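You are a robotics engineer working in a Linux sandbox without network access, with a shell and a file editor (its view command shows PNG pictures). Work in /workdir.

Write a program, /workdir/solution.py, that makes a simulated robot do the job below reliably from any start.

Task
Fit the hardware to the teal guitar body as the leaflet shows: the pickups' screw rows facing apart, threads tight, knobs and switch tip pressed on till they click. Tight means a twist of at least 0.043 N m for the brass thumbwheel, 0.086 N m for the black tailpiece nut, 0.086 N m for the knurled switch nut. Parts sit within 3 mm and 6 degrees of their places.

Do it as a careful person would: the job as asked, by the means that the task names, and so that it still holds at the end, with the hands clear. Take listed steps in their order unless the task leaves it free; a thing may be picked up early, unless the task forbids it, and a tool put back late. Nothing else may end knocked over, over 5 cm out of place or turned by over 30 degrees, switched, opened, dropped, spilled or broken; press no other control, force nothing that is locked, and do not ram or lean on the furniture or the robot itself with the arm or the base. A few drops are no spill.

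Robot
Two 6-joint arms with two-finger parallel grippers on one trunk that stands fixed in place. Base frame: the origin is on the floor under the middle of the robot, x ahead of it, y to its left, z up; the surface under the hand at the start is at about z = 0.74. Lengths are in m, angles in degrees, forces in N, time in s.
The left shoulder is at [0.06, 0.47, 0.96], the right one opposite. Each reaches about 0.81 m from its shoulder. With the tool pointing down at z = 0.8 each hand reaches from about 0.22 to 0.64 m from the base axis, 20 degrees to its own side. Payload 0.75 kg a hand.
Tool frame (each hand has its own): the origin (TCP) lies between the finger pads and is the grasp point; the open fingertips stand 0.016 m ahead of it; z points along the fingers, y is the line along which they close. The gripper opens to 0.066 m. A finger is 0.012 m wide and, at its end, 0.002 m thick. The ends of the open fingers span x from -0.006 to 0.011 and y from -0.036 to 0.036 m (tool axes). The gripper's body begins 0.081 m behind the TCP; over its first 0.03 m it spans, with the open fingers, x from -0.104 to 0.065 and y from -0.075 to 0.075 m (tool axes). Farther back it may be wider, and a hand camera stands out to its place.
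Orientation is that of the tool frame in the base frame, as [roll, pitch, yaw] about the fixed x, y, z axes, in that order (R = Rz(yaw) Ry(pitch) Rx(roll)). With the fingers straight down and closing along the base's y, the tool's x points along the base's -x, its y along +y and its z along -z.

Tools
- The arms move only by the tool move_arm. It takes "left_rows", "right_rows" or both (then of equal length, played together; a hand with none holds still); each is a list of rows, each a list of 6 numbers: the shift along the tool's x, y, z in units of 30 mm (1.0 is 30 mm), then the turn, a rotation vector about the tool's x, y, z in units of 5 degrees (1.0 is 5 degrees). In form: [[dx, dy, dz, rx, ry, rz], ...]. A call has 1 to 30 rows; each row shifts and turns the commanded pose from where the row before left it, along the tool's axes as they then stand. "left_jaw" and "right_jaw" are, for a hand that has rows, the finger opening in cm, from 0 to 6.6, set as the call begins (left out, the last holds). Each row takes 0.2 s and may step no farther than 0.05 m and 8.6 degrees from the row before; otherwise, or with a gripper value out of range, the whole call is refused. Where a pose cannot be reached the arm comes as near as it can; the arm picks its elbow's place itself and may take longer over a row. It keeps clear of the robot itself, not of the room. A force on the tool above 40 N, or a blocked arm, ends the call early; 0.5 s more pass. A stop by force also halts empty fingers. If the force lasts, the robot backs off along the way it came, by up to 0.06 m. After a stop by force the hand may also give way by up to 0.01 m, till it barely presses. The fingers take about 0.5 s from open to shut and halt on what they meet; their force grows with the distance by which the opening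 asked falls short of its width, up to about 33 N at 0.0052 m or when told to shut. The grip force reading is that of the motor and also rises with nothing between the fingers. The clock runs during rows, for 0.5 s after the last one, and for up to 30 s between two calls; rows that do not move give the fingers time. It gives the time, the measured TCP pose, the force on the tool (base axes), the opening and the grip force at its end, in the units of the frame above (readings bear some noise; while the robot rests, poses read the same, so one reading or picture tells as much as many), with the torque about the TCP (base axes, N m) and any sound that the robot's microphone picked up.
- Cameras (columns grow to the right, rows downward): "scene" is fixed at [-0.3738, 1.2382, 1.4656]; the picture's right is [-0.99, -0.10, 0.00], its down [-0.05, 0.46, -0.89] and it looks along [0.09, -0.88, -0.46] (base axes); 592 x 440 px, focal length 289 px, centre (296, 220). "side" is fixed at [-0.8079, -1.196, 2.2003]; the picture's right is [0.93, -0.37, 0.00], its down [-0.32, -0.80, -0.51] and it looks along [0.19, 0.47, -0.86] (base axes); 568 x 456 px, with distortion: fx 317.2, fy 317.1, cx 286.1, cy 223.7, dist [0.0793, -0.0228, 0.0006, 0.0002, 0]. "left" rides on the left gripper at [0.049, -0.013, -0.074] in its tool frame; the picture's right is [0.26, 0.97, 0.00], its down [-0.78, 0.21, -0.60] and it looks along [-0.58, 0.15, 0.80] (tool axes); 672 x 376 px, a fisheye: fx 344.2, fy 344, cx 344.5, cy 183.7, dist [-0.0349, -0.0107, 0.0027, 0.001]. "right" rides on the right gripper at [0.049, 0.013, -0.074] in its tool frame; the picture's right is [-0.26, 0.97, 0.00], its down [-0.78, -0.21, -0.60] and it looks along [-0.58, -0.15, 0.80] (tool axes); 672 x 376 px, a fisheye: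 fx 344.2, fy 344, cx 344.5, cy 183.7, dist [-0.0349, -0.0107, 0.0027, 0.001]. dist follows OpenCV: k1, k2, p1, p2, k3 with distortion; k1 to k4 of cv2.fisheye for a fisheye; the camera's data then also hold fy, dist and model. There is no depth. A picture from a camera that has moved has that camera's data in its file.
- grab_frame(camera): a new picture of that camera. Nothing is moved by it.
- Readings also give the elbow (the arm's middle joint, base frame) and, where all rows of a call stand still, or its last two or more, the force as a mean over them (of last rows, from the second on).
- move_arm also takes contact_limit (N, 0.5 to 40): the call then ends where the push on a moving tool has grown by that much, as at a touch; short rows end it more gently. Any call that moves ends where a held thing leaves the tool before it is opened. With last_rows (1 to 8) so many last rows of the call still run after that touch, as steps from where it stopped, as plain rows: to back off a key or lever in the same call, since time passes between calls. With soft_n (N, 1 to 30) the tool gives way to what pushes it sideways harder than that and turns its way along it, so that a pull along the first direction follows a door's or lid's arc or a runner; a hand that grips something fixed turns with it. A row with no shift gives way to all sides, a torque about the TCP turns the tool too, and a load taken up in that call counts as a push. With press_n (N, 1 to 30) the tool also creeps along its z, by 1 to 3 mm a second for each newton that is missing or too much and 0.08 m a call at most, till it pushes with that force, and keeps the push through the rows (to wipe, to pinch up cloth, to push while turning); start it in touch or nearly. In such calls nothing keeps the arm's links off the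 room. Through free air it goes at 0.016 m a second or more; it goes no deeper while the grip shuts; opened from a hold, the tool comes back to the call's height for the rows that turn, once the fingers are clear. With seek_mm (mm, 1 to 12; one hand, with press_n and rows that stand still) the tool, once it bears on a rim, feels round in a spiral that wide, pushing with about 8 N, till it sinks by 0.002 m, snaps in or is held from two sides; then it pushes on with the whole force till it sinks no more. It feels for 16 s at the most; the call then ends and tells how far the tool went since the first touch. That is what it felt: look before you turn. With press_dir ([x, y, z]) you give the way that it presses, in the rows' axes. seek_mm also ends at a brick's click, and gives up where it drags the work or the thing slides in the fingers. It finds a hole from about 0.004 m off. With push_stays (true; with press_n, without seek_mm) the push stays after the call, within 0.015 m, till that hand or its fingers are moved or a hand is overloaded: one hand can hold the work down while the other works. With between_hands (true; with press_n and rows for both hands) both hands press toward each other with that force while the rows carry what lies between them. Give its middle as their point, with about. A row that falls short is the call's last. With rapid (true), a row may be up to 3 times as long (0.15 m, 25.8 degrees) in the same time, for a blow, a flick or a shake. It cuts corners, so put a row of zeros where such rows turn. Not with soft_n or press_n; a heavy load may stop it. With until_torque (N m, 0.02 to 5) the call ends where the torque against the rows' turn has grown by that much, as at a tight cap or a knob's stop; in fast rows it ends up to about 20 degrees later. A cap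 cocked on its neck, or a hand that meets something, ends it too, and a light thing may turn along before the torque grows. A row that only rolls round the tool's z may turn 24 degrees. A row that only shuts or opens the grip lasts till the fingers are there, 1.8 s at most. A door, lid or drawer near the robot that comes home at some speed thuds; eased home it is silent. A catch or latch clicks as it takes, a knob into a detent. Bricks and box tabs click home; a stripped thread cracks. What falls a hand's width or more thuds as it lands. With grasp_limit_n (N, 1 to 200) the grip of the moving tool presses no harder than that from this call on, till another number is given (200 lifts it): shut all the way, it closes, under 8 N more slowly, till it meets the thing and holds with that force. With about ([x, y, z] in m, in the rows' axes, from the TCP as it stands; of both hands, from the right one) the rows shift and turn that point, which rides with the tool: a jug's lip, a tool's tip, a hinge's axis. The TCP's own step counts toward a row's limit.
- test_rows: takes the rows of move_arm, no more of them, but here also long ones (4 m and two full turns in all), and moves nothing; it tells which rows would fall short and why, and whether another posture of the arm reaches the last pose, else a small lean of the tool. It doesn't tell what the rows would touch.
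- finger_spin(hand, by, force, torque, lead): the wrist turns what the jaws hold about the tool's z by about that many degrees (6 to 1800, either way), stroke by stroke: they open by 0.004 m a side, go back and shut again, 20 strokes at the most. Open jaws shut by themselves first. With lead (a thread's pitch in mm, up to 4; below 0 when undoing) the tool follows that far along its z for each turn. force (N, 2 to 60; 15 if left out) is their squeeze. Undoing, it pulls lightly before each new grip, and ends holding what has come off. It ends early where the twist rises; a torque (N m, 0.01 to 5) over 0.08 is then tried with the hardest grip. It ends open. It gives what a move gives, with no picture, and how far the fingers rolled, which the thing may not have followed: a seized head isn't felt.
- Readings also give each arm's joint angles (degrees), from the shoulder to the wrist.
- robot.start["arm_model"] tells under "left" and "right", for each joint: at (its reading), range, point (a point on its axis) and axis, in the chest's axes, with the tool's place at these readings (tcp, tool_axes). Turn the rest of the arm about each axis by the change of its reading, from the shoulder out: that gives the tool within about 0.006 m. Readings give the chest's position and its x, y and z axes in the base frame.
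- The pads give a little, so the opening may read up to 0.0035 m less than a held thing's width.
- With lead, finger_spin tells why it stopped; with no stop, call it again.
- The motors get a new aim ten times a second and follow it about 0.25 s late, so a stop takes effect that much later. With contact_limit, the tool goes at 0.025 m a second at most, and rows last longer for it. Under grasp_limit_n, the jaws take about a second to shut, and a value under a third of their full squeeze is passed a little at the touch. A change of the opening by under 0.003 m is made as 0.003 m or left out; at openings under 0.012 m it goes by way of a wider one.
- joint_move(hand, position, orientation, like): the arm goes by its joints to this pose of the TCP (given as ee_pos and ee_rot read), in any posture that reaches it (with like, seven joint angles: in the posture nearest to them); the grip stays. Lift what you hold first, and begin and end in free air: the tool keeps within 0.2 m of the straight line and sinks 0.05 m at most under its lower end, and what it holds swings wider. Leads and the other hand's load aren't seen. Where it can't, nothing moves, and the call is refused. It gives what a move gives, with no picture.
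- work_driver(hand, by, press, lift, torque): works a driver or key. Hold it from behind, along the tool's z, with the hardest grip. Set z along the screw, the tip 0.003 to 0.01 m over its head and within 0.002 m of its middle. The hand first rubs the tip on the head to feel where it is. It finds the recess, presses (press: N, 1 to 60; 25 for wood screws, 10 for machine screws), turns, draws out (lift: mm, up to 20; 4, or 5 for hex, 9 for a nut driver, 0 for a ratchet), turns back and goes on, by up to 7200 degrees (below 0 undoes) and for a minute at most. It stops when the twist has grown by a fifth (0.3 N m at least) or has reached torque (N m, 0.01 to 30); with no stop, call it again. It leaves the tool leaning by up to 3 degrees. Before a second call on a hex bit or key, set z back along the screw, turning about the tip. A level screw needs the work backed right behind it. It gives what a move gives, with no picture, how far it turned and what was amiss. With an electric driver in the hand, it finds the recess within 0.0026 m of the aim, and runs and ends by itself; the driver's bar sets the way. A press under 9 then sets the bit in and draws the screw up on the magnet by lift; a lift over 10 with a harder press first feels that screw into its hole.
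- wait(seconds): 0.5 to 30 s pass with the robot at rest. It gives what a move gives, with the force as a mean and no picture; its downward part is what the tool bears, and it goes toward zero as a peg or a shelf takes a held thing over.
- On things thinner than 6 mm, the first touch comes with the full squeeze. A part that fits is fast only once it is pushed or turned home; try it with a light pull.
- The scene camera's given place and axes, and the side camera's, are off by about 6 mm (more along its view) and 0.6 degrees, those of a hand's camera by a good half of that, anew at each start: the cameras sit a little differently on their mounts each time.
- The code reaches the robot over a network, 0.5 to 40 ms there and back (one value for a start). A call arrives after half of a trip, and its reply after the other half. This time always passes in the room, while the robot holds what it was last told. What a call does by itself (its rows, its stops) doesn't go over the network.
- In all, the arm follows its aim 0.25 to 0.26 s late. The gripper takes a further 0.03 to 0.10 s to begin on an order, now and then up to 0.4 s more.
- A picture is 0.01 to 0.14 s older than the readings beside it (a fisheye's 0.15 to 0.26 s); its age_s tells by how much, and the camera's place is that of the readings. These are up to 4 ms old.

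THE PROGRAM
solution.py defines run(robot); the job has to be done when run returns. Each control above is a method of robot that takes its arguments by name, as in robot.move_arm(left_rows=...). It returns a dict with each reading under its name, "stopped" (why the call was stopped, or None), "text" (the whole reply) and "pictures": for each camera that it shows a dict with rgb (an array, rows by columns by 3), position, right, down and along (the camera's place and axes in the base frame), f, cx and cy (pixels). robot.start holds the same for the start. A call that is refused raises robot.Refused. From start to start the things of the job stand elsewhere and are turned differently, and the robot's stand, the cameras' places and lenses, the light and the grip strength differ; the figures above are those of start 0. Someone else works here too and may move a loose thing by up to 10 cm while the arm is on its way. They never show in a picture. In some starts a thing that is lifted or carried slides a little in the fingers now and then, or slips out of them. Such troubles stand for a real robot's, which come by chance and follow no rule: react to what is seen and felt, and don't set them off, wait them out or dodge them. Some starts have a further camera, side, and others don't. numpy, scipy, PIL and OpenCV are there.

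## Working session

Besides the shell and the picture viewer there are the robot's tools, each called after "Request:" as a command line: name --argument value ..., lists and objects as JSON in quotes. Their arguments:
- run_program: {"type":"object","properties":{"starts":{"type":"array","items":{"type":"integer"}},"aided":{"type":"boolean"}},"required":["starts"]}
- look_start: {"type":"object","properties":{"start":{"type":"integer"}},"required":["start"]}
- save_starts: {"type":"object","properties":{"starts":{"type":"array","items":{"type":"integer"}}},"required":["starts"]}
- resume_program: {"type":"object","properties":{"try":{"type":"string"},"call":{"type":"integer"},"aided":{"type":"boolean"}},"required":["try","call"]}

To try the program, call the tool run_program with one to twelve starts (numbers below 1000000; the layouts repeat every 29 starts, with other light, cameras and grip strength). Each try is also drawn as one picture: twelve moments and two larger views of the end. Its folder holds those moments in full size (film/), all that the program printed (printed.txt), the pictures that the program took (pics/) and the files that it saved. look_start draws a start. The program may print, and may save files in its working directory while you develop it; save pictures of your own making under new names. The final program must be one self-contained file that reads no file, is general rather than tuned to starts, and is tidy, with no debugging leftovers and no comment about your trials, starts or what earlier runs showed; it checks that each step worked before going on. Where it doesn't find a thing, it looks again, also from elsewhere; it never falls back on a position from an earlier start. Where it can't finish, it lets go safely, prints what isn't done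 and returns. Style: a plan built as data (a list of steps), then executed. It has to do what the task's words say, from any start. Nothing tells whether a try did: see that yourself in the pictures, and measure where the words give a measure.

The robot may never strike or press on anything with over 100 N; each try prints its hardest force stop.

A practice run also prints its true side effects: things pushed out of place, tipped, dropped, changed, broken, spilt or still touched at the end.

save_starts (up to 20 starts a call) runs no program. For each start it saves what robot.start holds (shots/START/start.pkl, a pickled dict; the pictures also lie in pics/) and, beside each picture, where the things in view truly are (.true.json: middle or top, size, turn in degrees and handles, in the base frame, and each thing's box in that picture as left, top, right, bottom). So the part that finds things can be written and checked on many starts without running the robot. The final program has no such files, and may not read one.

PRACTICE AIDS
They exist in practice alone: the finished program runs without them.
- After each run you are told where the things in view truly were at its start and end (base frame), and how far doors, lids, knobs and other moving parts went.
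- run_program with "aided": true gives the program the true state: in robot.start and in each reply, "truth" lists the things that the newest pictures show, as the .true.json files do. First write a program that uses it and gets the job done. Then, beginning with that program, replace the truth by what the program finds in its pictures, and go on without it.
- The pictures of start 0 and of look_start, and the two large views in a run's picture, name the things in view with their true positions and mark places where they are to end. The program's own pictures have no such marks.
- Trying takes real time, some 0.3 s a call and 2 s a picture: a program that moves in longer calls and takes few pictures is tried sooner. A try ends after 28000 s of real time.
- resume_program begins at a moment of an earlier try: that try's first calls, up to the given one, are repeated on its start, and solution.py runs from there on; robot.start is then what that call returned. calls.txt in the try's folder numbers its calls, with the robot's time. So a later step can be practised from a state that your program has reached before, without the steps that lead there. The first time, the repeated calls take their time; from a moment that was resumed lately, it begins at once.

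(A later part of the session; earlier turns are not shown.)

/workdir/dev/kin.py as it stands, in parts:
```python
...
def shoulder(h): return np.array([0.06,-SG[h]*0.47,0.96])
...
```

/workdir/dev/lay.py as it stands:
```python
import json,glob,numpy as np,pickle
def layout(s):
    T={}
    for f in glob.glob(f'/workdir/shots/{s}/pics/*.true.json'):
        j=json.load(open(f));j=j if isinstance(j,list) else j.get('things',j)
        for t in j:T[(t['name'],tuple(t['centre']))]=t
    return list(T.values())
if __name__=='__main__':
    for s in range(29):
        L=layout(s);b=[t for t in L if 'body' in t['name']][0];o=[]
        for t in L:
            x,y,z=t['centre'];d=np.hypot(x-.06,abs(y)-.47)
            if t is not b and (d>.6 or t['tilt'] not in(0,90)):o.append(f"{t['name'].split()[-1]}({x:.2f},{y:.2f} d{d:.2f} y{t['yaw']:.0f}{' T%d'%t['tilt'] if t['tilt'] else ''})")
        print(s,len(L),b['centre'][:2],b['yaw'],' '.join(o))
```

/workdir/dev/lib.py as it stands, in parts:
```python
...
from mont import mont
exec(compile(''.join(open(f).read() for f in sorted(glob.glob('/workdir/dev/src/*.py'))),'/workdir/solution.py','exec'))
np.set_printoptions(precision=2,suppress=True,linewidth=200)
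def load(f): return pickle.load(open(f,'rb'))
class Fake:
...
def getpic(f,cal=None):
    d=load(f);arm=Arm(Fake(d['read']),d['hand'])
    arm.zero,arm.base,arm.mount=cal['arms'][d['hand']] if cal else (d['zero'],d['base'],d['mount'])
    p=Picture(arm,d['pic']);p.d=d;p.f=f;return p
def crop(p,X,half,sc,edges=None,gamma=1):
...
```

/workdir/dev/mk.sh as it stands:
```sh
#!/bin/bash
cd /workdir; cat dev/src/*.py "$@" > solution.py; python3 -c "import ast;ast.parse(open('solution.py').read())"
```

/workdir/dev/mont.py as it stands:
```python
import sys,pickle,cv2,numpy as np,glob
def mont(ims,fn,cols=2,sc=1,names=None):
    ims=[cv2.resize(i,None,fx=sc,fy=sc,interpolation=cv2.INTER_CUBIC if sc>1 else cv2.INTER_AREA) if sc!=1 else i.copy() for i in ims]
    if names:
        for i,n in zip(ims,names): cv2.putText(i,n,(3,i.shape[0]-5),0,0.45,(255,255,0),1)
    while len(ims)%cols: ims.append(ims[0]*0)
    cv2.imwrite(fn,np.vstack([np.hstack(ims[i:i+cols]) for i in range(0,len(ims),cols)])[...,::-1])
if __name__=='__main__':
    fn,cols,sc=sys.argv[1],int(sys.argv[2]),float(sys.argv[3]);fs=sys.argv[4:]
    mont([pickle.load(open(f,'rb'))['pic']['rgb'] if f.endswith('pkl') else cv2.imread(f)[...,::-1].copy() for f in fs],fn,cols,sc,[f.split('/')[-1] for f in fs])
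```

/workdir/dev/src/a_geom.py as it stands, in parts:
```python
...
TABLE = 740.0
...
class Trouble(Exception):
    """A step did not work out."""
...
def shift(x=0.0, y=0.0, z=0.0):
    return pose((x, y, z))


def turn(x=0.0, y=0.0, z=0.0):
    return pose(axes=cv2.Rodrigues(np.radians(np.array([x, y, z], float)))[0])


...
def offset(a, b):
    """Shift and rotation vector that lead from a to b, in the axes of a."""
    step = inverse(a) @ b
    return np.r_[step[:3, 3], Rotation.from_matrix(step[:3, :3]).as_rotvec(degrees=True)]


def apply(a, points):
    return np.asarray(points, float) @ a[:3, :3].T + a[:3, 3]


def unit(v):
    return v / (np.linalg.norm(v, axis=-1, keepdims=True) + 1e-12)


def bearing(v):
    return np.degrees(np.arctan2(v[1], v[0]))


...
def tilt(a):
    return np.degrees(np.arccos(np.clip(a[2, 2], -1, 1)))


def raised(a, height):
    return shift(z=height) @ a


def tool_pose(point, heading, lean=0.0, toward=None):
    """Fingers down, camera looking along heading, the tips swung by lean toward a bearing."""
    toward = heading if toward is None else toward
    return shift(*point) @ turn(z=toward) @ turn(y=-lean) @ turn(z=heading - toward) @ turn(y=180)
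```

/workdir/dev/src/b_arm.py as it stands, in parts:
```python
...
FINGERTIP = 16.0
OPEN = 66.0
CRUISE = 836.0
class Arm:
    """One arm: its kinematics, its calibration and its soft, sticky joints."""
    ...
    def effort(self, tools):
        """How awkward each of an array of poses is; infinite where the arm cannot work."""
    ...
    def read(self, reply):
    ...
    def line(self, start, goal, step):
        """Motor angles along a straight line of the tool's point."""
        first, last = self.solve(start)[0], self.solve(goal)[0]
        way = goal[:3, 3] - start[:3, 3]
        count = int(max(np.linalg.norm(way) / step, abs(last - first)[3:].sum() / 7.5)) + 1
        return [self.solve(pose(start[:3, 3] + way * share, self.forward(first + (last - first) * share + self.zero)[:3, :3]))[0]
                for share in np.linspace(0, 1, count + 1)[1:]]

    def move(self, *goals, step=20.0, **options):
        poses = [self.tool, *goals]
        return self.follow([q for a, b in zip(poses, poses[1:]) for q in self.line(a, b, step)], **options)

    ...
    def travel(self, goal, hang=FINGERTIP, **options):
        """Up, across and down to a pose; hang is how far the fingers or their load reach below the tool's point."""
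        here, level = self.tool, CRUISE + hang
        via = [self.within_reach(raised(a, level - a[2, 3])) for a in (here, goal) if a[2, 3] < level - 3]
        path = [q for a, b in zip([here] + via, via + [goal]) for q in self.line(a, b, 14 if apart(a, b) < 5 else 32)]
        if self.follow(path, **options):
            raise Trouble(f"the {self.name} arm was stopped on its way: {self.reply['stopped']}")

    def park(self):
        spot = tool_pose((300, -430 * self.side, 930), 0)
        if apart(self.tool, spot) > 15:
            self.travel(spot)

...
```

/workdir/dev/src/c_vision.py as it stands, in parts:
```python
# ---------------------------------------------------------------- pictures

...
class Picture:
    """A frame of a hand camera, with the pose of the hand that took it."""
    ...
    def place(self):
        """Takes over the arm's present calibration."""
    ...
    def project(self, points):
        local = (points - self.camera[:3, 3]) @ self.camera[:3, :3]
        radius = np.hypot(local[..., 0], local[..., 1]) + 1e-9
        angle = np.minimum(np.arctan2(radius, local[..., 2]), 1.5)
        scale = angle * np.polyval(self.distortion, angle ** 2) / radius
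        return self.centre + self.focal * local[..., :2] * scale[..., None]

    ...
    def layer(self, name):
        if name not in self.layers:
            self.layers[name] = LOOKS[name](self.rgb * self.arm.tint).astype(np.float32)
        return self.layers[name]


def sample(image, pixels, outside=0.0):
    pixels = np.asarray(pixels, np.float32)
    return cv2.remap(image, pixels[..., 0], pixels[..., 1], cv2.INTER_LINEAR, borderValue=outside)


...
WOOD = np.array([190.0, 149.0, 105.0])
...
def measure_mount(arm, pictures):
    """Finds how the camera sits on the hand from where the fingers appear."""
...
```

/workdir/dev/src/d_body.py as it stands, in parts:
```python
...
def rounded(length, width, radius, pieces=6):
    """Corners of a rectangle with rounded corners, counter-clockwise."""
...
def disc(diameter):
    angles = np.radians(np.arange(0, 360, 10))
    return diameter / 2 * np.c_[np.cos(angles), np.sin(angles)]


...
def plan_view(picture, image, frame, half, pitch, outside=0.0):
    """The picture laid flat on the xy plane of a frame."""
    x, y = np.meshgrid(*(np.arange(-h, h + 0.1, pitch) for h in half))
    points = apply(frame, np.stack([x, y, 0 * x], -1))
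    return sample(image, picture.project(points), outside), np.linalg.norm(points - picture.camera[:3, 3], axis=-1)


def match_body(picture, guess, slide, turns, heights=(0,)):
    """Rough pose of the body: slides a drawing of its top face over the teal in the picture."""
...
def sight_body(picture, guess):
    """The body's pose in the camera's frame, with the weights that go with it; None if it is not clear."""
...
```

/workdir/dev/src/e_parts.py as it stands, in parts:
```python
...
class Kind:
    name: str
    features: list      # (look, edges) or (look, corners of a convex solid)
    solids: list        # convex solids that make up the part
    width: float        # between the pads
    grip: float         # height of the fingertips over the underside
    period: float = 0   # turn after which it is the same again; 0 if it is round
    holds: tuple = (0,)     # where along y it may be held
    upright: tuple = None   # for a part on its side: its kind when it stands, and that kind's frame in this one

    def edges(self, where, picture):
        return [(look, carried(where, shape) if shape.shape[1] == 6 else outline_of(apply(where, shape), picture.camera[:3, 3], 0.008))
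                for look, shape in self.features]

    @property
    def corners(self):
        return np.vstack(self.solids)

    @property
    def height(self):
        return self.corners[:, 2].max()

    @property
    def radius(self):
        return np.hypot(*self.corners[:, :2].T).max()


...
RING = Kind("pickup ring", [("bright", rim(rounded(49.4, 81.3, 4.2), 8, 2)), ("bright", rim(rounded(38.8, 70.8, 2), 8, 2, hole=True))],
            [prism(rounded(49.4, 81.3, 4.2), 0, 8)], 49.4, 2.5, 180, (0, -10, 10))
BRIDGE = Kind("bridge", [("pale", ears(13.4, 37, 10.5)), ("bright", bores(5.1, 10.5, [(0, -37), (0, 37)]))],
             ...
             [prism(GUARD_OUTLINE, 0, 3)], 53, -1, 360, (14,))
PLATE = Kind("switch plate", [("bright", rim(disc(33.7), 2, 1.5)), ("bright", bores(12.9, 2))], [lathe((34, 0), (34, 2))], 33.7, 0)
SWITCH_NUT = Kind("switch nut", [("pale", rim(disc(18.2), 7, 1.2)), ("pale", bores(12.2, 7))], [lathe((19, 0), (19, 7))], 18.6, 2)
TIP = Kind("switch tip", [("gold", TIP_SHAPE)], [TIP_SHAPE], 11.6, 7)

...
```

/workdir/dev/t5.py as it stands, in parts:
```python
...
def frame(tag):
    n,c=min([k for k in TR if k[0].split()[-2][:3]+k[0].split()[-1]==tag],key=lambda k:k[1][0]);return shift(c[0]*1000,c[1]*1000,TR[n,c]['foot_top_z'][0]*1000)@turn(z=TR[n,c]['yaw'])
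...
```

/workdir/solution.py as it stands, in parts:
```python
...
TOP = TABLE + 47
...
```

View /workdir/pics/a.png

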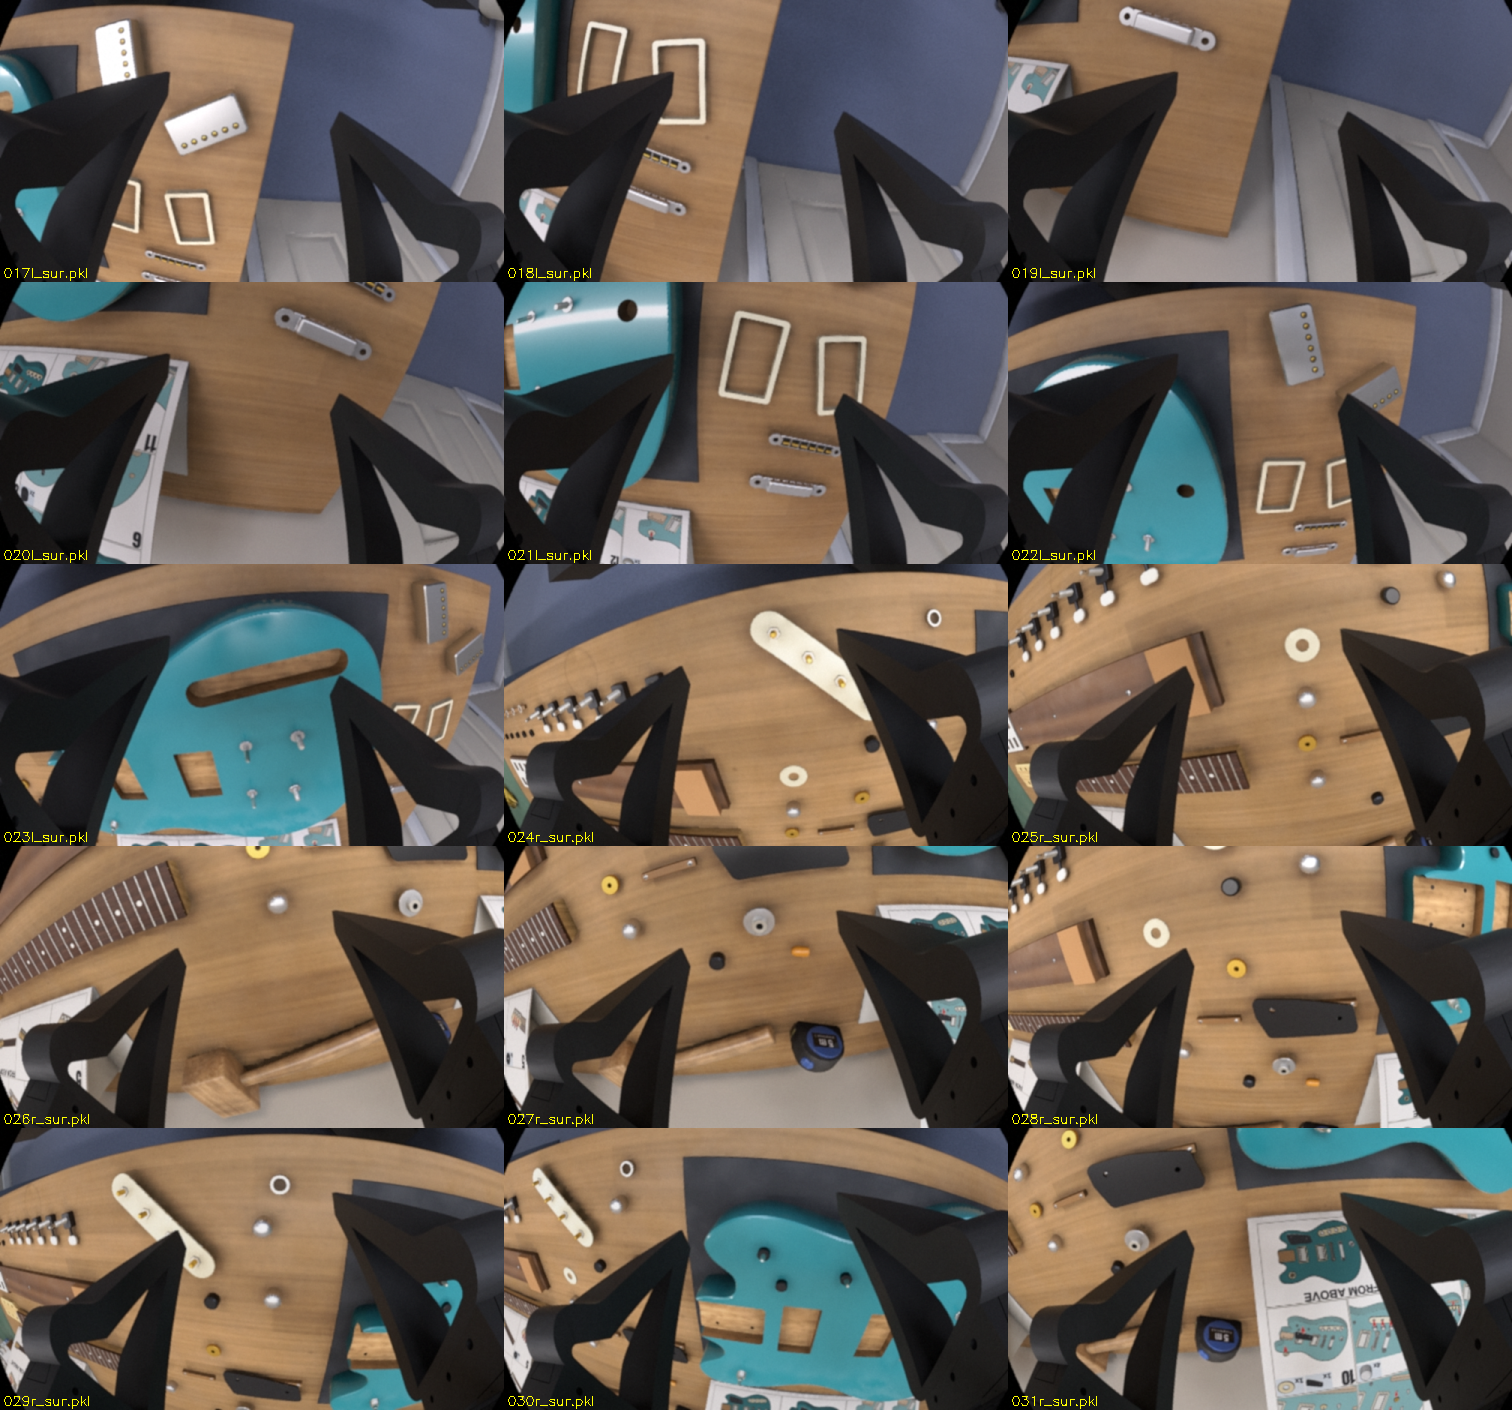

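```bash
cd /workdir; cat > dev/w1.py <<'E'
from lay import *
import collections
D=collections.defaultdict(list)
for s in range(29):
    L=layout(s);b=[t for t in L if 'body' in t['name']][0]
    for t in L:D[t['name']].append([*t['centre'][:2],t['centre'][1]-b['centre'][1],t['centre'][0]-b['centre'][0]])
np.set_printoptions(precision=3,suppress=True)
for k,v in D.items():v=np.array(v);print(k,len(v),v.min(0),v.max(0))
print(L[0])
E
cd dev; python3 w1.py; cd ..; cat runs/010_start0/printed.txt | head -20; tail -5 runs/016_start0/calls.txt; cat runs/016_start0/log.txt | tail -30
```

```text
teal guitar body 29 [ 0.426 -0.073  0.     0.   ] [0.499 0.127 0.    0.   ]
covered pickup 58 [ 0.278  0.217  0.254 -0.177] [0.755 0.522 0.396 0.329]
cream pickup ring 58 [ 0.363  0.224  0.262 -0.116] [0.745 0.454 0.398 0.298]
six-saddle bridge 28 [ 0.313  0.216  0.236 -0.126] [0.715 0.472 0.395 0.262]
chrome tailpiece 29 [0.491 0.203 0.158 0.044] [0.777 0.437 0.374 0.33 ]
cream control panel 29 [ 0.269 -0.533 -0.523 -0.18 ] [ 0.426 -0.158 -0.254 -0.042]
output jack 29 [ 0.284 -0.529 -0.525 -0.19 ] [ 0.716 -0.184 -0.256  0.256]
round switch plate 29 [ 0.447 -0.479 -0.464  0.   ] [ 0.711 -0.273 -0.3    0.266]
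black pickguard 29 [ 0.552 -0.391 -0.324  0.105] [ 0.623 -0.176 -0.295  0.15 ]
black tailpiece nut 58 [ 0.272 -0.504 -0.552 -0.175] [ 0.756 -0.057 -0.153  0.269]
brass thumbwheel 54 [ 0.252 -0.534 -0.516 -0.195] [ 0.753  0.083 -0.044  0.267]
chrome dome knob 34 [ 0.255 -0.497 -0.53  -0.192] [ 0.729 -0.212 -0.231  0.282]
{'name': 'teal guitar body', 'centre': [0.447, 0.027, 0.776], 'size': [0.415, 0.322, 0.066], 'yaw': -90.0, 'tilt': 0, 'foot_top_z': [0.743, 0.809], 'box': [101, -16, 528, 271]}
168 275.3 s move_arm
169 276.2 s move_arm
170 280.5 s move_arm
171 281.6 s move_arm
172 281.6 s grab_frame
3 back [-0.72 -2.94  1.82] [-0.12  0.93  0.19  0.09 -0.27  0.03] t220 gap 29.2 ff 0 F [0.1, -0.4, 0.9]
  steer [ 0.34  0.13 -0.07]
  turned [-0.13 -0.26 -1.39] [-0.21  0.91  0.41 -0.03  0.03 -0.09] -149.4 t227 gap 20.0 ff 10 F [1.6, -2.3, -0.6] 
  see thumbwheel [-0.11 -0.2  -0.4   0.    0.   -0.  ] 50 96
   [([0.41, 0.088, 0.795], 152.0, 0)] [-0.5  -0.22  3.26]
4 back [ 0.73  1.94 -0.78] [ 0.29  0.03 -0.36 -0.07  0.29  0.01] t231 gap 29.2 ff 0 F [-0.8, 1.8, -2.1]
  steer [-0.64  0.04 -0.38]
  turned [ 0.05 -0.34  0.01] [ 0.37  2.23  2.26 -0.03 -0.47 -0.05] -149.6 t237 gap 19.0 ff 10 F [7.1, -8.0, 5.0] 
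  see thumbwheel [-0.11 -0.03 -0.84 -0.    0.   -0.  ] 55 95
   [([0.41, 0.088, 0.794], -131.0, 0)] [-0.53 -0.11  2.42]
5 back [ 0.05 -1.02  1.14] [ 0.37  1.19 -0.58 -0.09 -0.2  -0.04] t242 gap 28.8 ff 0 F [-3.3, 4.7, 0.7]
  steer [ 0.55 -0.61  1.13]
  turned [-0.04 -0.04 -0.45] [-0.14  0.4   0.48 -0.08 -0.14 -0.08] -149.9 t248 gap 20.0 ff 10 F [2.9, -4.5, -1.3] 
  see thumbwheel [ 0.13  0.02 -0.83  0.    0.   -0.  ] 48 95
   [([0.41, 0.088, 0.793], -73.0, 0)] [-0.52 -0.24  1.59]
6 back [0.13 1.25 0.39] [ 0.3   0.9  -1.01 -0.09  0.35 -0.03] t253 gap 29.2 ff 0 F [-5.7, 7.2, -1.2]
  steer [-0.75  0.35  0.09]
  turned [-1.62  0.36 -2.04] [-0.09  1.59 -0.16  0.09  0.49  0.01] -149.7 t259 gap 19.0 ff 10 F [-7.8, 9.9, -0.2] 
  see thumbwheel [-0.13 -0.54 -0.77  0.   -0.   -0.  ] 50 98
   [([0.41, 0.088, 0.793], 4.0, 0)] [-1.06 -0.11  0.82]
7 back [-1.71  0.35 -1.26] [0.42 0.03 0.29 0.08 0.13 0.04] t264 gap 29.0 ff 0 F [2.5, -1.5, -1.4]
  steer [ 0.16  1.54 -1.15]
  turned [ 3.72 -0.78  0.68] [ 0.07  0.61  0.04 -0.14 -0.18 -0.18] -149.4 t271 gap 18.6 ff 12 F [3.7, -2.6, 0.6] 
  see thumbwheel [-0.98 -0.43  0.25  0.   -0.    0.  ] 52 93
   [([0.409, 0.089, 0.793], -48.0, 0)] [-1.49  0.86  1.07]
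8 back [2.18 0.58 0.07] [ 0.05  1.04  0.95  0.05 -0.36  0.04] t275 gap 28.6 ff 0 F [3.6, -3.8, 1.7]
  steer [0.46 0.34 0.11]
  turned [-9.4  -5.16  1.52] [ 0.1   1.2   0.09 -0.09  0.31 -0.  ] -12.8 t280 gap 0.0 ff 19 F [-1.8, 2.4, 0.0] n row 13 (left hand): the held thing left the tool; the commanded pose is now the measured one
  see thumbwheel [ 0.27  0.03 11.65 -0.    0.    0.  ] 15 23
   [([0.413, 0.087, 0.793], 0.0, 0)] [-1.46  0.59 12.72]
```

```bash
cd /workdir; cat > dev/w1.py <<'E'
from lay import *
import cv2
im=np.full((700,1300,3),255,np.uint8)
def px(x,y):return int(650-y*1000),int(850-x*1000)
for s in range(29):
    L=layout(s);b=[t for t in L if 'body' in t['name']][0]
    for t in L:
        dy=t['centre'][1]-b['centre'][1]
        if t is not b and abs(dy)<.235:print(s,t['name'],t['centre'],b['centre'])
        cv2.circle(im,px(t['centre'][0],dy),3,(0,0,255) if t['size'][0]>.06 else (255,0,0),-1)
for x in range(2,9):cv2.putText(im,str(x*100),px(x/10,.62),0,.5,(0,0,0));cv2.line(im,px(x/10,.6),px(x/10,-.6),(200,200,200))
for y in range(-6,7):cv2.putText(im,str(y*100),px(.18,y/10),0,.5,(0,0,0));cv2.line(im,px(.2,y/10),px(.8,y/10),(200,200,200))
cv2.imwrite('../pics/a.png',im)
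E
cd dev; python3 w1.py
```

```text
9 black tailpiece nut [0.657, -0.126, 0.747] [0.447, 0.027, 0.776]
13 brass thumbwheel [0.252, -0.207, 0.744] [0.447, -0.073, 0.776]
16 black tailpiece nut [0.636, -0.146, 0.747] [0.447, 0.077, 0.776]
17 chrome tailpiece [0.647, 0.235, 0.747] [0.447, 0.077, 0.776]
24 black tailpiece nut [0.716, -0.207, 0.747] [0.447, 0.027, 0.776]
26 brass thumbwheel [0.255, 0.083, 0.744] [0.447, 0.127, 0.776]
26 black tailpiece nut [0.646, -0.057, 0.747] [0.447, 0.127, 0.776]
27 chrome tailpiece [0.701, 0.203, 0.747] [0.497, -0.023, 0.776]
27 brass thumbwheel [0.308, -0.138, 0.744] [0.497, -0.023, 0.776]
27 chrome dome knob [0.701, -0.254, 0.75] [0.497, -0.023, 0.776]
```

View /workdir/pics/a.png

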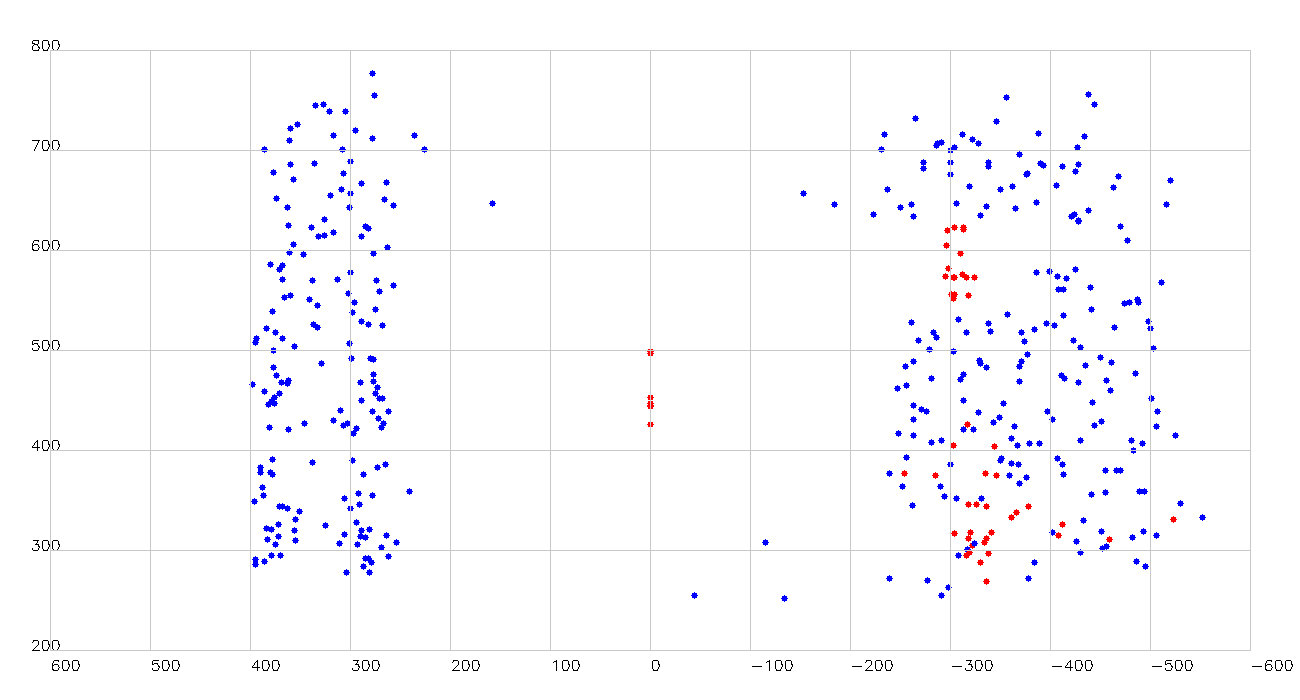

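```bash
cd /workdir; python3 - <<'E'
import re
p='dev/src/e_parts.py';s=open(p).read()
s=s.replace('''    holds: tuple = (0,)     # where along y it may be held
''','''    holds: tuple = (0,)     # where along y it may be held
    hollow: np.ndarray = None   # outline of a wide opening through it
''')
s=s.replace("49.4, 2.5, 180, (0, -10, 10))","49.4, 2.5, 180, (0, -10, 10), rounded(38.8, 70.8, 2))")
s=s.replace("33.7, 0)\n","33.7, 0, hollow=disc(12.9))\n").replace("18.6, 2)\n","18.6, 2, hollow=disc(12.2))\n")
open(p,'w').write(s)
E
cat > dev/src/f_search.py <<'E'
# ---------------------------------------------------------------- finding parts

PITCH = 1.5


def mosaic(pictures, look, frame, half):
    """A plan of the xy plane of a frame, from the pictures that see each spot best; also where it is seen at all."""
    total, weights = 0.0, 1e-9
    for picture in pictures:
        layers = np.dstack([picture.layer(look), 1 - picture.hidden.astype(np.float32)])
        flat, distance = plan_view(picture, layers, frame, half, PITCH)
        weight = (flat[..., 1] > 0.99) * ((picture.camera[2, 3] - frame[2, 3]) / distance) ** 4 * (200 / distance) ** 2 * (distance < 420)
        total, weights = total + weight * flat[..., 0], weights + weight
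    return (total / weights).astype(np.float32), weights > 1e-6


def stencil(kind, angle):
    """Weights that add up a part's face and take away its surroundings."""
    size = 2 * int((kind.radius + 8) / PITCH) + 1

    def drawn(points, grown):
        cells = apply(turn(z=angle), np.c_[points[:, :2], 0 * points[:, 0]])[:, :2] / PITCH + size // 2
        fine = np.zeros((4 * size, 4 * size), np.uint8)
        cv2.fillPoly(fine, [cv2.convexHull(np.round(cells * 4 + 1.5).astype(np.int32))], 1)
        depth = ndimage.distance_transform_edt(fine) - ndimage.distance_transform_edt(1 - fine)
        return cv2.resize((depth * PITCH / 4 > -grown).astype(np.float32), (size, size), interpolation=cv2.INTER_AREA)

    face, band = drawn(kind.features[0][1], 0), drawn(kind.features[0][1], 6) - drawn(kind.features[0][1], 2)
    band /= band.sum()
    if kind.hollow is not None:
        face -= drawn(kind.hollow, 0)
        hole = drawn(kind.hollow, -1.5)
        band = 0.6 * band + 0.4 * hole / hole.sum()
    return face / face.sum() - band


def likely_places(pictures, kind, centre, half, count=8):
    """Where on a level surface, within half of centre, the pictures look most like a part: (score, pose), best first."""
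    look, shape = kind.features[0]
    level = (shape[:, 2].min() + shape[:, 2].max()) / 2
    half = np.ceil((np.array(half) + kind.radius + 8) / PITCH) * PITCH
    plan, _ = mosaic(pictures, "pale" if look == "bright" else look, shift(*centre) @ shift(z=level), half)
    angles = np.linspace(0, kind.period, int(kind.period * max(kind.radius, 20) / 280), endpoint=False) if kind.period else [0]
    scores = np.array([cv2.filter2D(plan, -1, stencil(kind, angle), borderType=cv2.BORDER_CONSTANT) for angle in angles])
    best, found = scores.max(0), []
    for _ in range(count):
        _, score, _, cell = cv2.minMaxLoc(best)
        if score < 0.25:
            break
        found.append((score, shift(*centre) @ shift(*(np.array(cell) * PITCH - half)) @ turn(z=angles[scores[:, cell[1], cell[0]].argmax()])))
        cv2.circle(best, cell, int(kind.width / PITCH), 0, -1)
    return found


def best_view(pictures, kind, place):
    """The picture that shows most of a part, and largest."""
    def merit(picture):
        points = apply(place, kind.corners)
        clear = 1 - sample(picture.hidden, picture.project(points)[None], 1).mean()
        way = picture.camera[:3, 3] - place[:3, 3]
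        return clear ** 3 * way[2] / (way @ way)
    return max(pictures, key=merit)
E
cat > dev/src/h_shop.py <<'E'
# ---------------------------------------------------------------- the workshop

SIGHT = unit(np.array([-0.36, 0.0, 0.93]))    # in the tool's axes: the camera's clearest line of sight


def vantage(arm, point, distance, heading=0.0, lean=-8, roll=0.0):
    """A pose from which the arm's camera sees a point, leaning and standing back as far as its reach demands."""
    toward = bearing(np.array(point) - arm.shoulder)
    for extra, back in itertools.product(range(0, 41, 2), (0, 15, 30)):
        tool = shift(*point) @ turn(z=toward) @ turn(x=roll) @ turn(z=-toward) @ tool_pose((0, 0, 0), toward + heading, lean + extra, toward)
        sight = turn(y=-back * extra / 60)[:3, :3] @ SIGHT
        tool = tool @ shift(*-(arm.mount[:3, 3] + distance * sight))
        tool = raised(tool, max(CRUISE + FINGERTIP - tool[2, 3], 0))
        if np.isfinite(arm.effort(tool)):
            return tool
    return None


class Workshop:
    """What is known about the bench, and the ways to look at it."""

    def __init__(self, robot):
        self.robot = robot
        self.arms = [Arm(robot, name) for name in ("left", "right")]
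        self.body = None
        self.things = []

    def look(self, arm):
        picture = Picture(arm, self.robot.grab_frame(camera=arm.name)["pictures"][arm.name])
        keep(picture)  # dev
        return picture

    def take_turn(self, arm):
        """Gets the other arm out of the way."""
        self.arms[1 - self.arms.index(arm)].park()

    def calibrate(self):
        """Looks at the guitar body from many postures, which tells where it lies and how each arm is out of true."""
        body, sightings = shift(450, 20, TOP) @ turn(z=-90), []
        for arm in self.arms:
            self.take_turn(arm)
            arm.travel(vantage(arm, (400, -330 * arm.side, TABLE), 230), jaw=OPEN, rest=1)
            first = self.look(arm)
            red, green, blue = first.rgb.transpose(2, 0, 1) + 1
            wood = (red > 70) & (abs(blue / red - 0.57) < 0.1) & (abs(green / red - 0.78) < 0.07)
            arm.tint = WOOD / np.median(first.rgb[wood], axis=0)
            near, far = ((-70, -35), (40, 0)) if arm.side < 0 else ((55, -25), (-50, 0))
            views = [(near, 230, 0, 0, 0), (near, 160, 70, 0, 0), (near, 160, -70, 0, 0), (near, 160, 140 * arm.side, 0, 0),
                     (near, 170, 0, 0, 25), (near, 170, 0, 0, -25), (far, 160, 20, 25, 0), ((-60 * -arm.side - 20, -90), 160, -20 * arm.side, -12, 0)]
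            pictures, known = [], len(sightings)
            for spot, *view in views:
                tool = vantage(arm, apply(body, [*spot, 0]), *view)
                if tool is None:
                    continue
                arm.move(tool, step=35, rest=1)
                picture = self.look(arm)
                pictures.append(picture)
                if len(pictures) == 1:
                    measure_mount(arm, [first, picture])
                    picture.place()
                guess = body
                if not sightings:
                    guess = match_body(picture, body, 150, range(-24, 25, 3), (-12, 0, 12))
                elif len(sightings) < known + 3:
                    guess = match_body(picture, body, 36, range(-6, 7, 3), (-10, 0, 10))
                sighting = sight_body(picture, guess)
                if sighting:
                    sightings.append(sighting)
                    body, errors = calibrate(sightings, body)
                log(arm.name, sighting is not None, offset(tool, arm.tool), arm.reply['t'])  # dev
            if len(sightings) < known + 4:
                raise Trouble(f"the {arm.name} camera did not find the guitar body")
        log(body[:2, 3], bearing(body[:2, 0]), errors, *[np.r_[a.zero, a.base] for a in self.arms], [a.tint for a in self.arms])  # dev
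        self.body = body

    def survey(self, arm, spots, distance=230):
        self.take_turn(arm)
        pictures = []
        for x, y in spots:
            tool = vantage(arm, (x, y, TABLE), distance, -0.7 * bearing(np.array([x, y]) - arm.shoulder[:2]))
            if tool is not None:
                arm.travel(tool, jaw=OPEN, rest=1)
                pictures.append(self.look(arm))
        return pictures

    def survey_bench(self):
        x, y = self.body[:2, 3]
        left = [(x - 185, y + 90), (310, y + 310), (450, y + 320), (590, y + 320), (710, y + 310), (650, y + 190)]
        right = [(x - 185, y - 110), (300, y - 310), (320, y - 470), (460, y - 460), (610, y - 460), (710, y - 420),
                 (710, y - 300), (650, y - 190), (580, y - 310), (450, y - 310)]
        return self.survey(self.arms[1], right) + self.survey(self.arms[0], left)
E
cat > dev/hooks.py <<'E'


import pickle,time,os
np.set_printoptions(precision=2,suppress=True,linewidth=200)
TRUTH={};COUNT=[0];LOG=open('log.txt','w',buffering=1);CALLS=[0];LAST=[None]
def log(*a): print(*a,file=LOG)
class Counted:
    def __init__(s,robot): s.r=robot;s.start=robot.start;s.Refused=robot.Refused;LAST[0]=robot.start
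    def __getattr__(s,n):
        def f(**k):
            CALLS[0]+=1;r=getattr(s.r,n)(**k);LAST[0]=r
            for t in r.get('truth') or []:TRUTH[t['name'],tuple(t['centre'])]=t
            return r
        return f
def keep(p,tag=''):
    COUNT[0]+=1;arm=p.arm;g=LAST[0];p.n=COUNT[0]
    pickle.dump(dict(pic=g['pictures'][arm.name],truth=g.get('truth'),hand=arm.name,read={k:v for k,v in arm.reply.items() if k not in('pictures','truth')},zero=arm.zero,base=arm.base,mount=arm.mount,tint=arm.tint),open(f'{COUNT[0]:03d}{arm.name[0]}.pkl','wb'))
E
cat > dev/x3.py <<'E'
def run(robot):
    s=Workshop(Counted(robot));s.calibrate();log('calls',CALLS,'pics',COUNT)
    pickle.dump(dict(body=s.body,arms={a.name:(a.zero,a.base,a.mount) for a in s.arms},first=COUNT[0]),open('cal.pkl','wb'))
    s.survey_bench();s.arms[0].park();log('calls',CALLS,LAST[0]['t']);pickle.dump(TRUTH,open('truth.pkl','wb'))
E
sed -i "s/    p=Picture(arm,d\['pic'\])/    arm.tint=d.get('tint',arm.tint);p=Picture(arm,d['pic'])/" dev/lib.py
sed -i "s/^exec(compile/log=lambda *a:None\nexec(compile/" dev/lib.py
dev/mk.sh dev/hooks.py dev/x3.py; cd dev; python3 - <<'E'
from lib import *
st=load('../runs/010_start0/001l_cal.pkl')['read'];A=[Arm(Fake(st),h) for h in('left','right')]
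for x,y in[(447,27),(497,-23),(447,127),(447,-73)]:
  left = [(x - 185, y + 90), (310, y + 310), (450, y + 320), (590, y + 320), (710, y + 310), (650, y + 190)]
  right = [(x - 185, y - 110), (300, y - 310), (320, y - 470), (460, y - 460), (610, y - 460), (710, y - 420),(710, y - 300), (650, y - 190), (580, y - 310), (450, y - 310)]
  for a,S in zip(A,(left,right)):
    o=[]
    for p in S:
        T=vantage(a,(*p,TABLE),230,-0.7 * bearing(np.array(p) - a.shoulder[:2]));o.append(None if T is None else (T[:3,3].round().astype(int).tolist(),round(180-tilt(T))))
    print(o)
E
```

```text
[([244, 123, 884], 8), ([296, 345, 884], 8), ([436, 357, 884], 8), ([576, 358, 884], 8), ([650, 356, 869], 6), ([595, 238, 870], 2)]
[([243, -89, 884], 8), ([285, -290, 884], 8), ([306, -455, 884], 8), ([446, -445, 884], 8), ([596, -445, 884], 8), ([646, -409, 866], 4), ([632, -296, 857], 8), ([581, -190, 862], 6), ([566, -293, 884], 8), ([436, -292, 884], 8)]
[([294, 73, 884], 8), ([295, 294, 884], 8), ([436, 306, 884], 8), ([576, 307, 884], 8), ([639, 308, 862], 6), ([593, 193, 869], 6)]
[([295, -139, 884], 8), ([286, -341, 884], 8), ([305, -507, 884], 8), ([446, -496, 884], 8), ([596, -496, 884], 8), ([645, -457, 866], 4), ([639, -343, 862], 6), ([595, -234, 870], 2), ([566, -344, 884], 8), ([436, -343, 884], 8)]
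[([245, 223, 884], 8), ([296, 449, 884], 8), ([436, 459, 884], 8), ([576, 460, 884], 8), ([645, 451, 866], 4), ([611, 332, 877], 2)]
[([242, 11, 884], 8), ([283, -189, 884], 8), ([306, -352, 884], 8), ([446, -343, 884], 8), ([591, -345, 883], 6), ([639, -314, 862], 6), ([620, -205, 852], 12), ([564, -102, 852], 12), ([553, -197, 881], 4), ([435, -190, 884], 8)]
[([242, 23, 884], 8), ([294, 244, 884], 8), ([436, 255, 884], 8), ([571, 258, 884], 6), ([633, 262, 857], 8), ([575, 149, 857], 8)]
[([244, -189, 884], 8), ([286, -393, 884], 8), ([304, -559, 883], 8), ([445, -547, 884], 8), ([595, -547, 884], 8), ([645, -505, 866], 4), ([646, -390, 866], 4), ([603, -281, 874], 0), ([566, -394, 884], 8), ([436, -394, 884], 8)]
```

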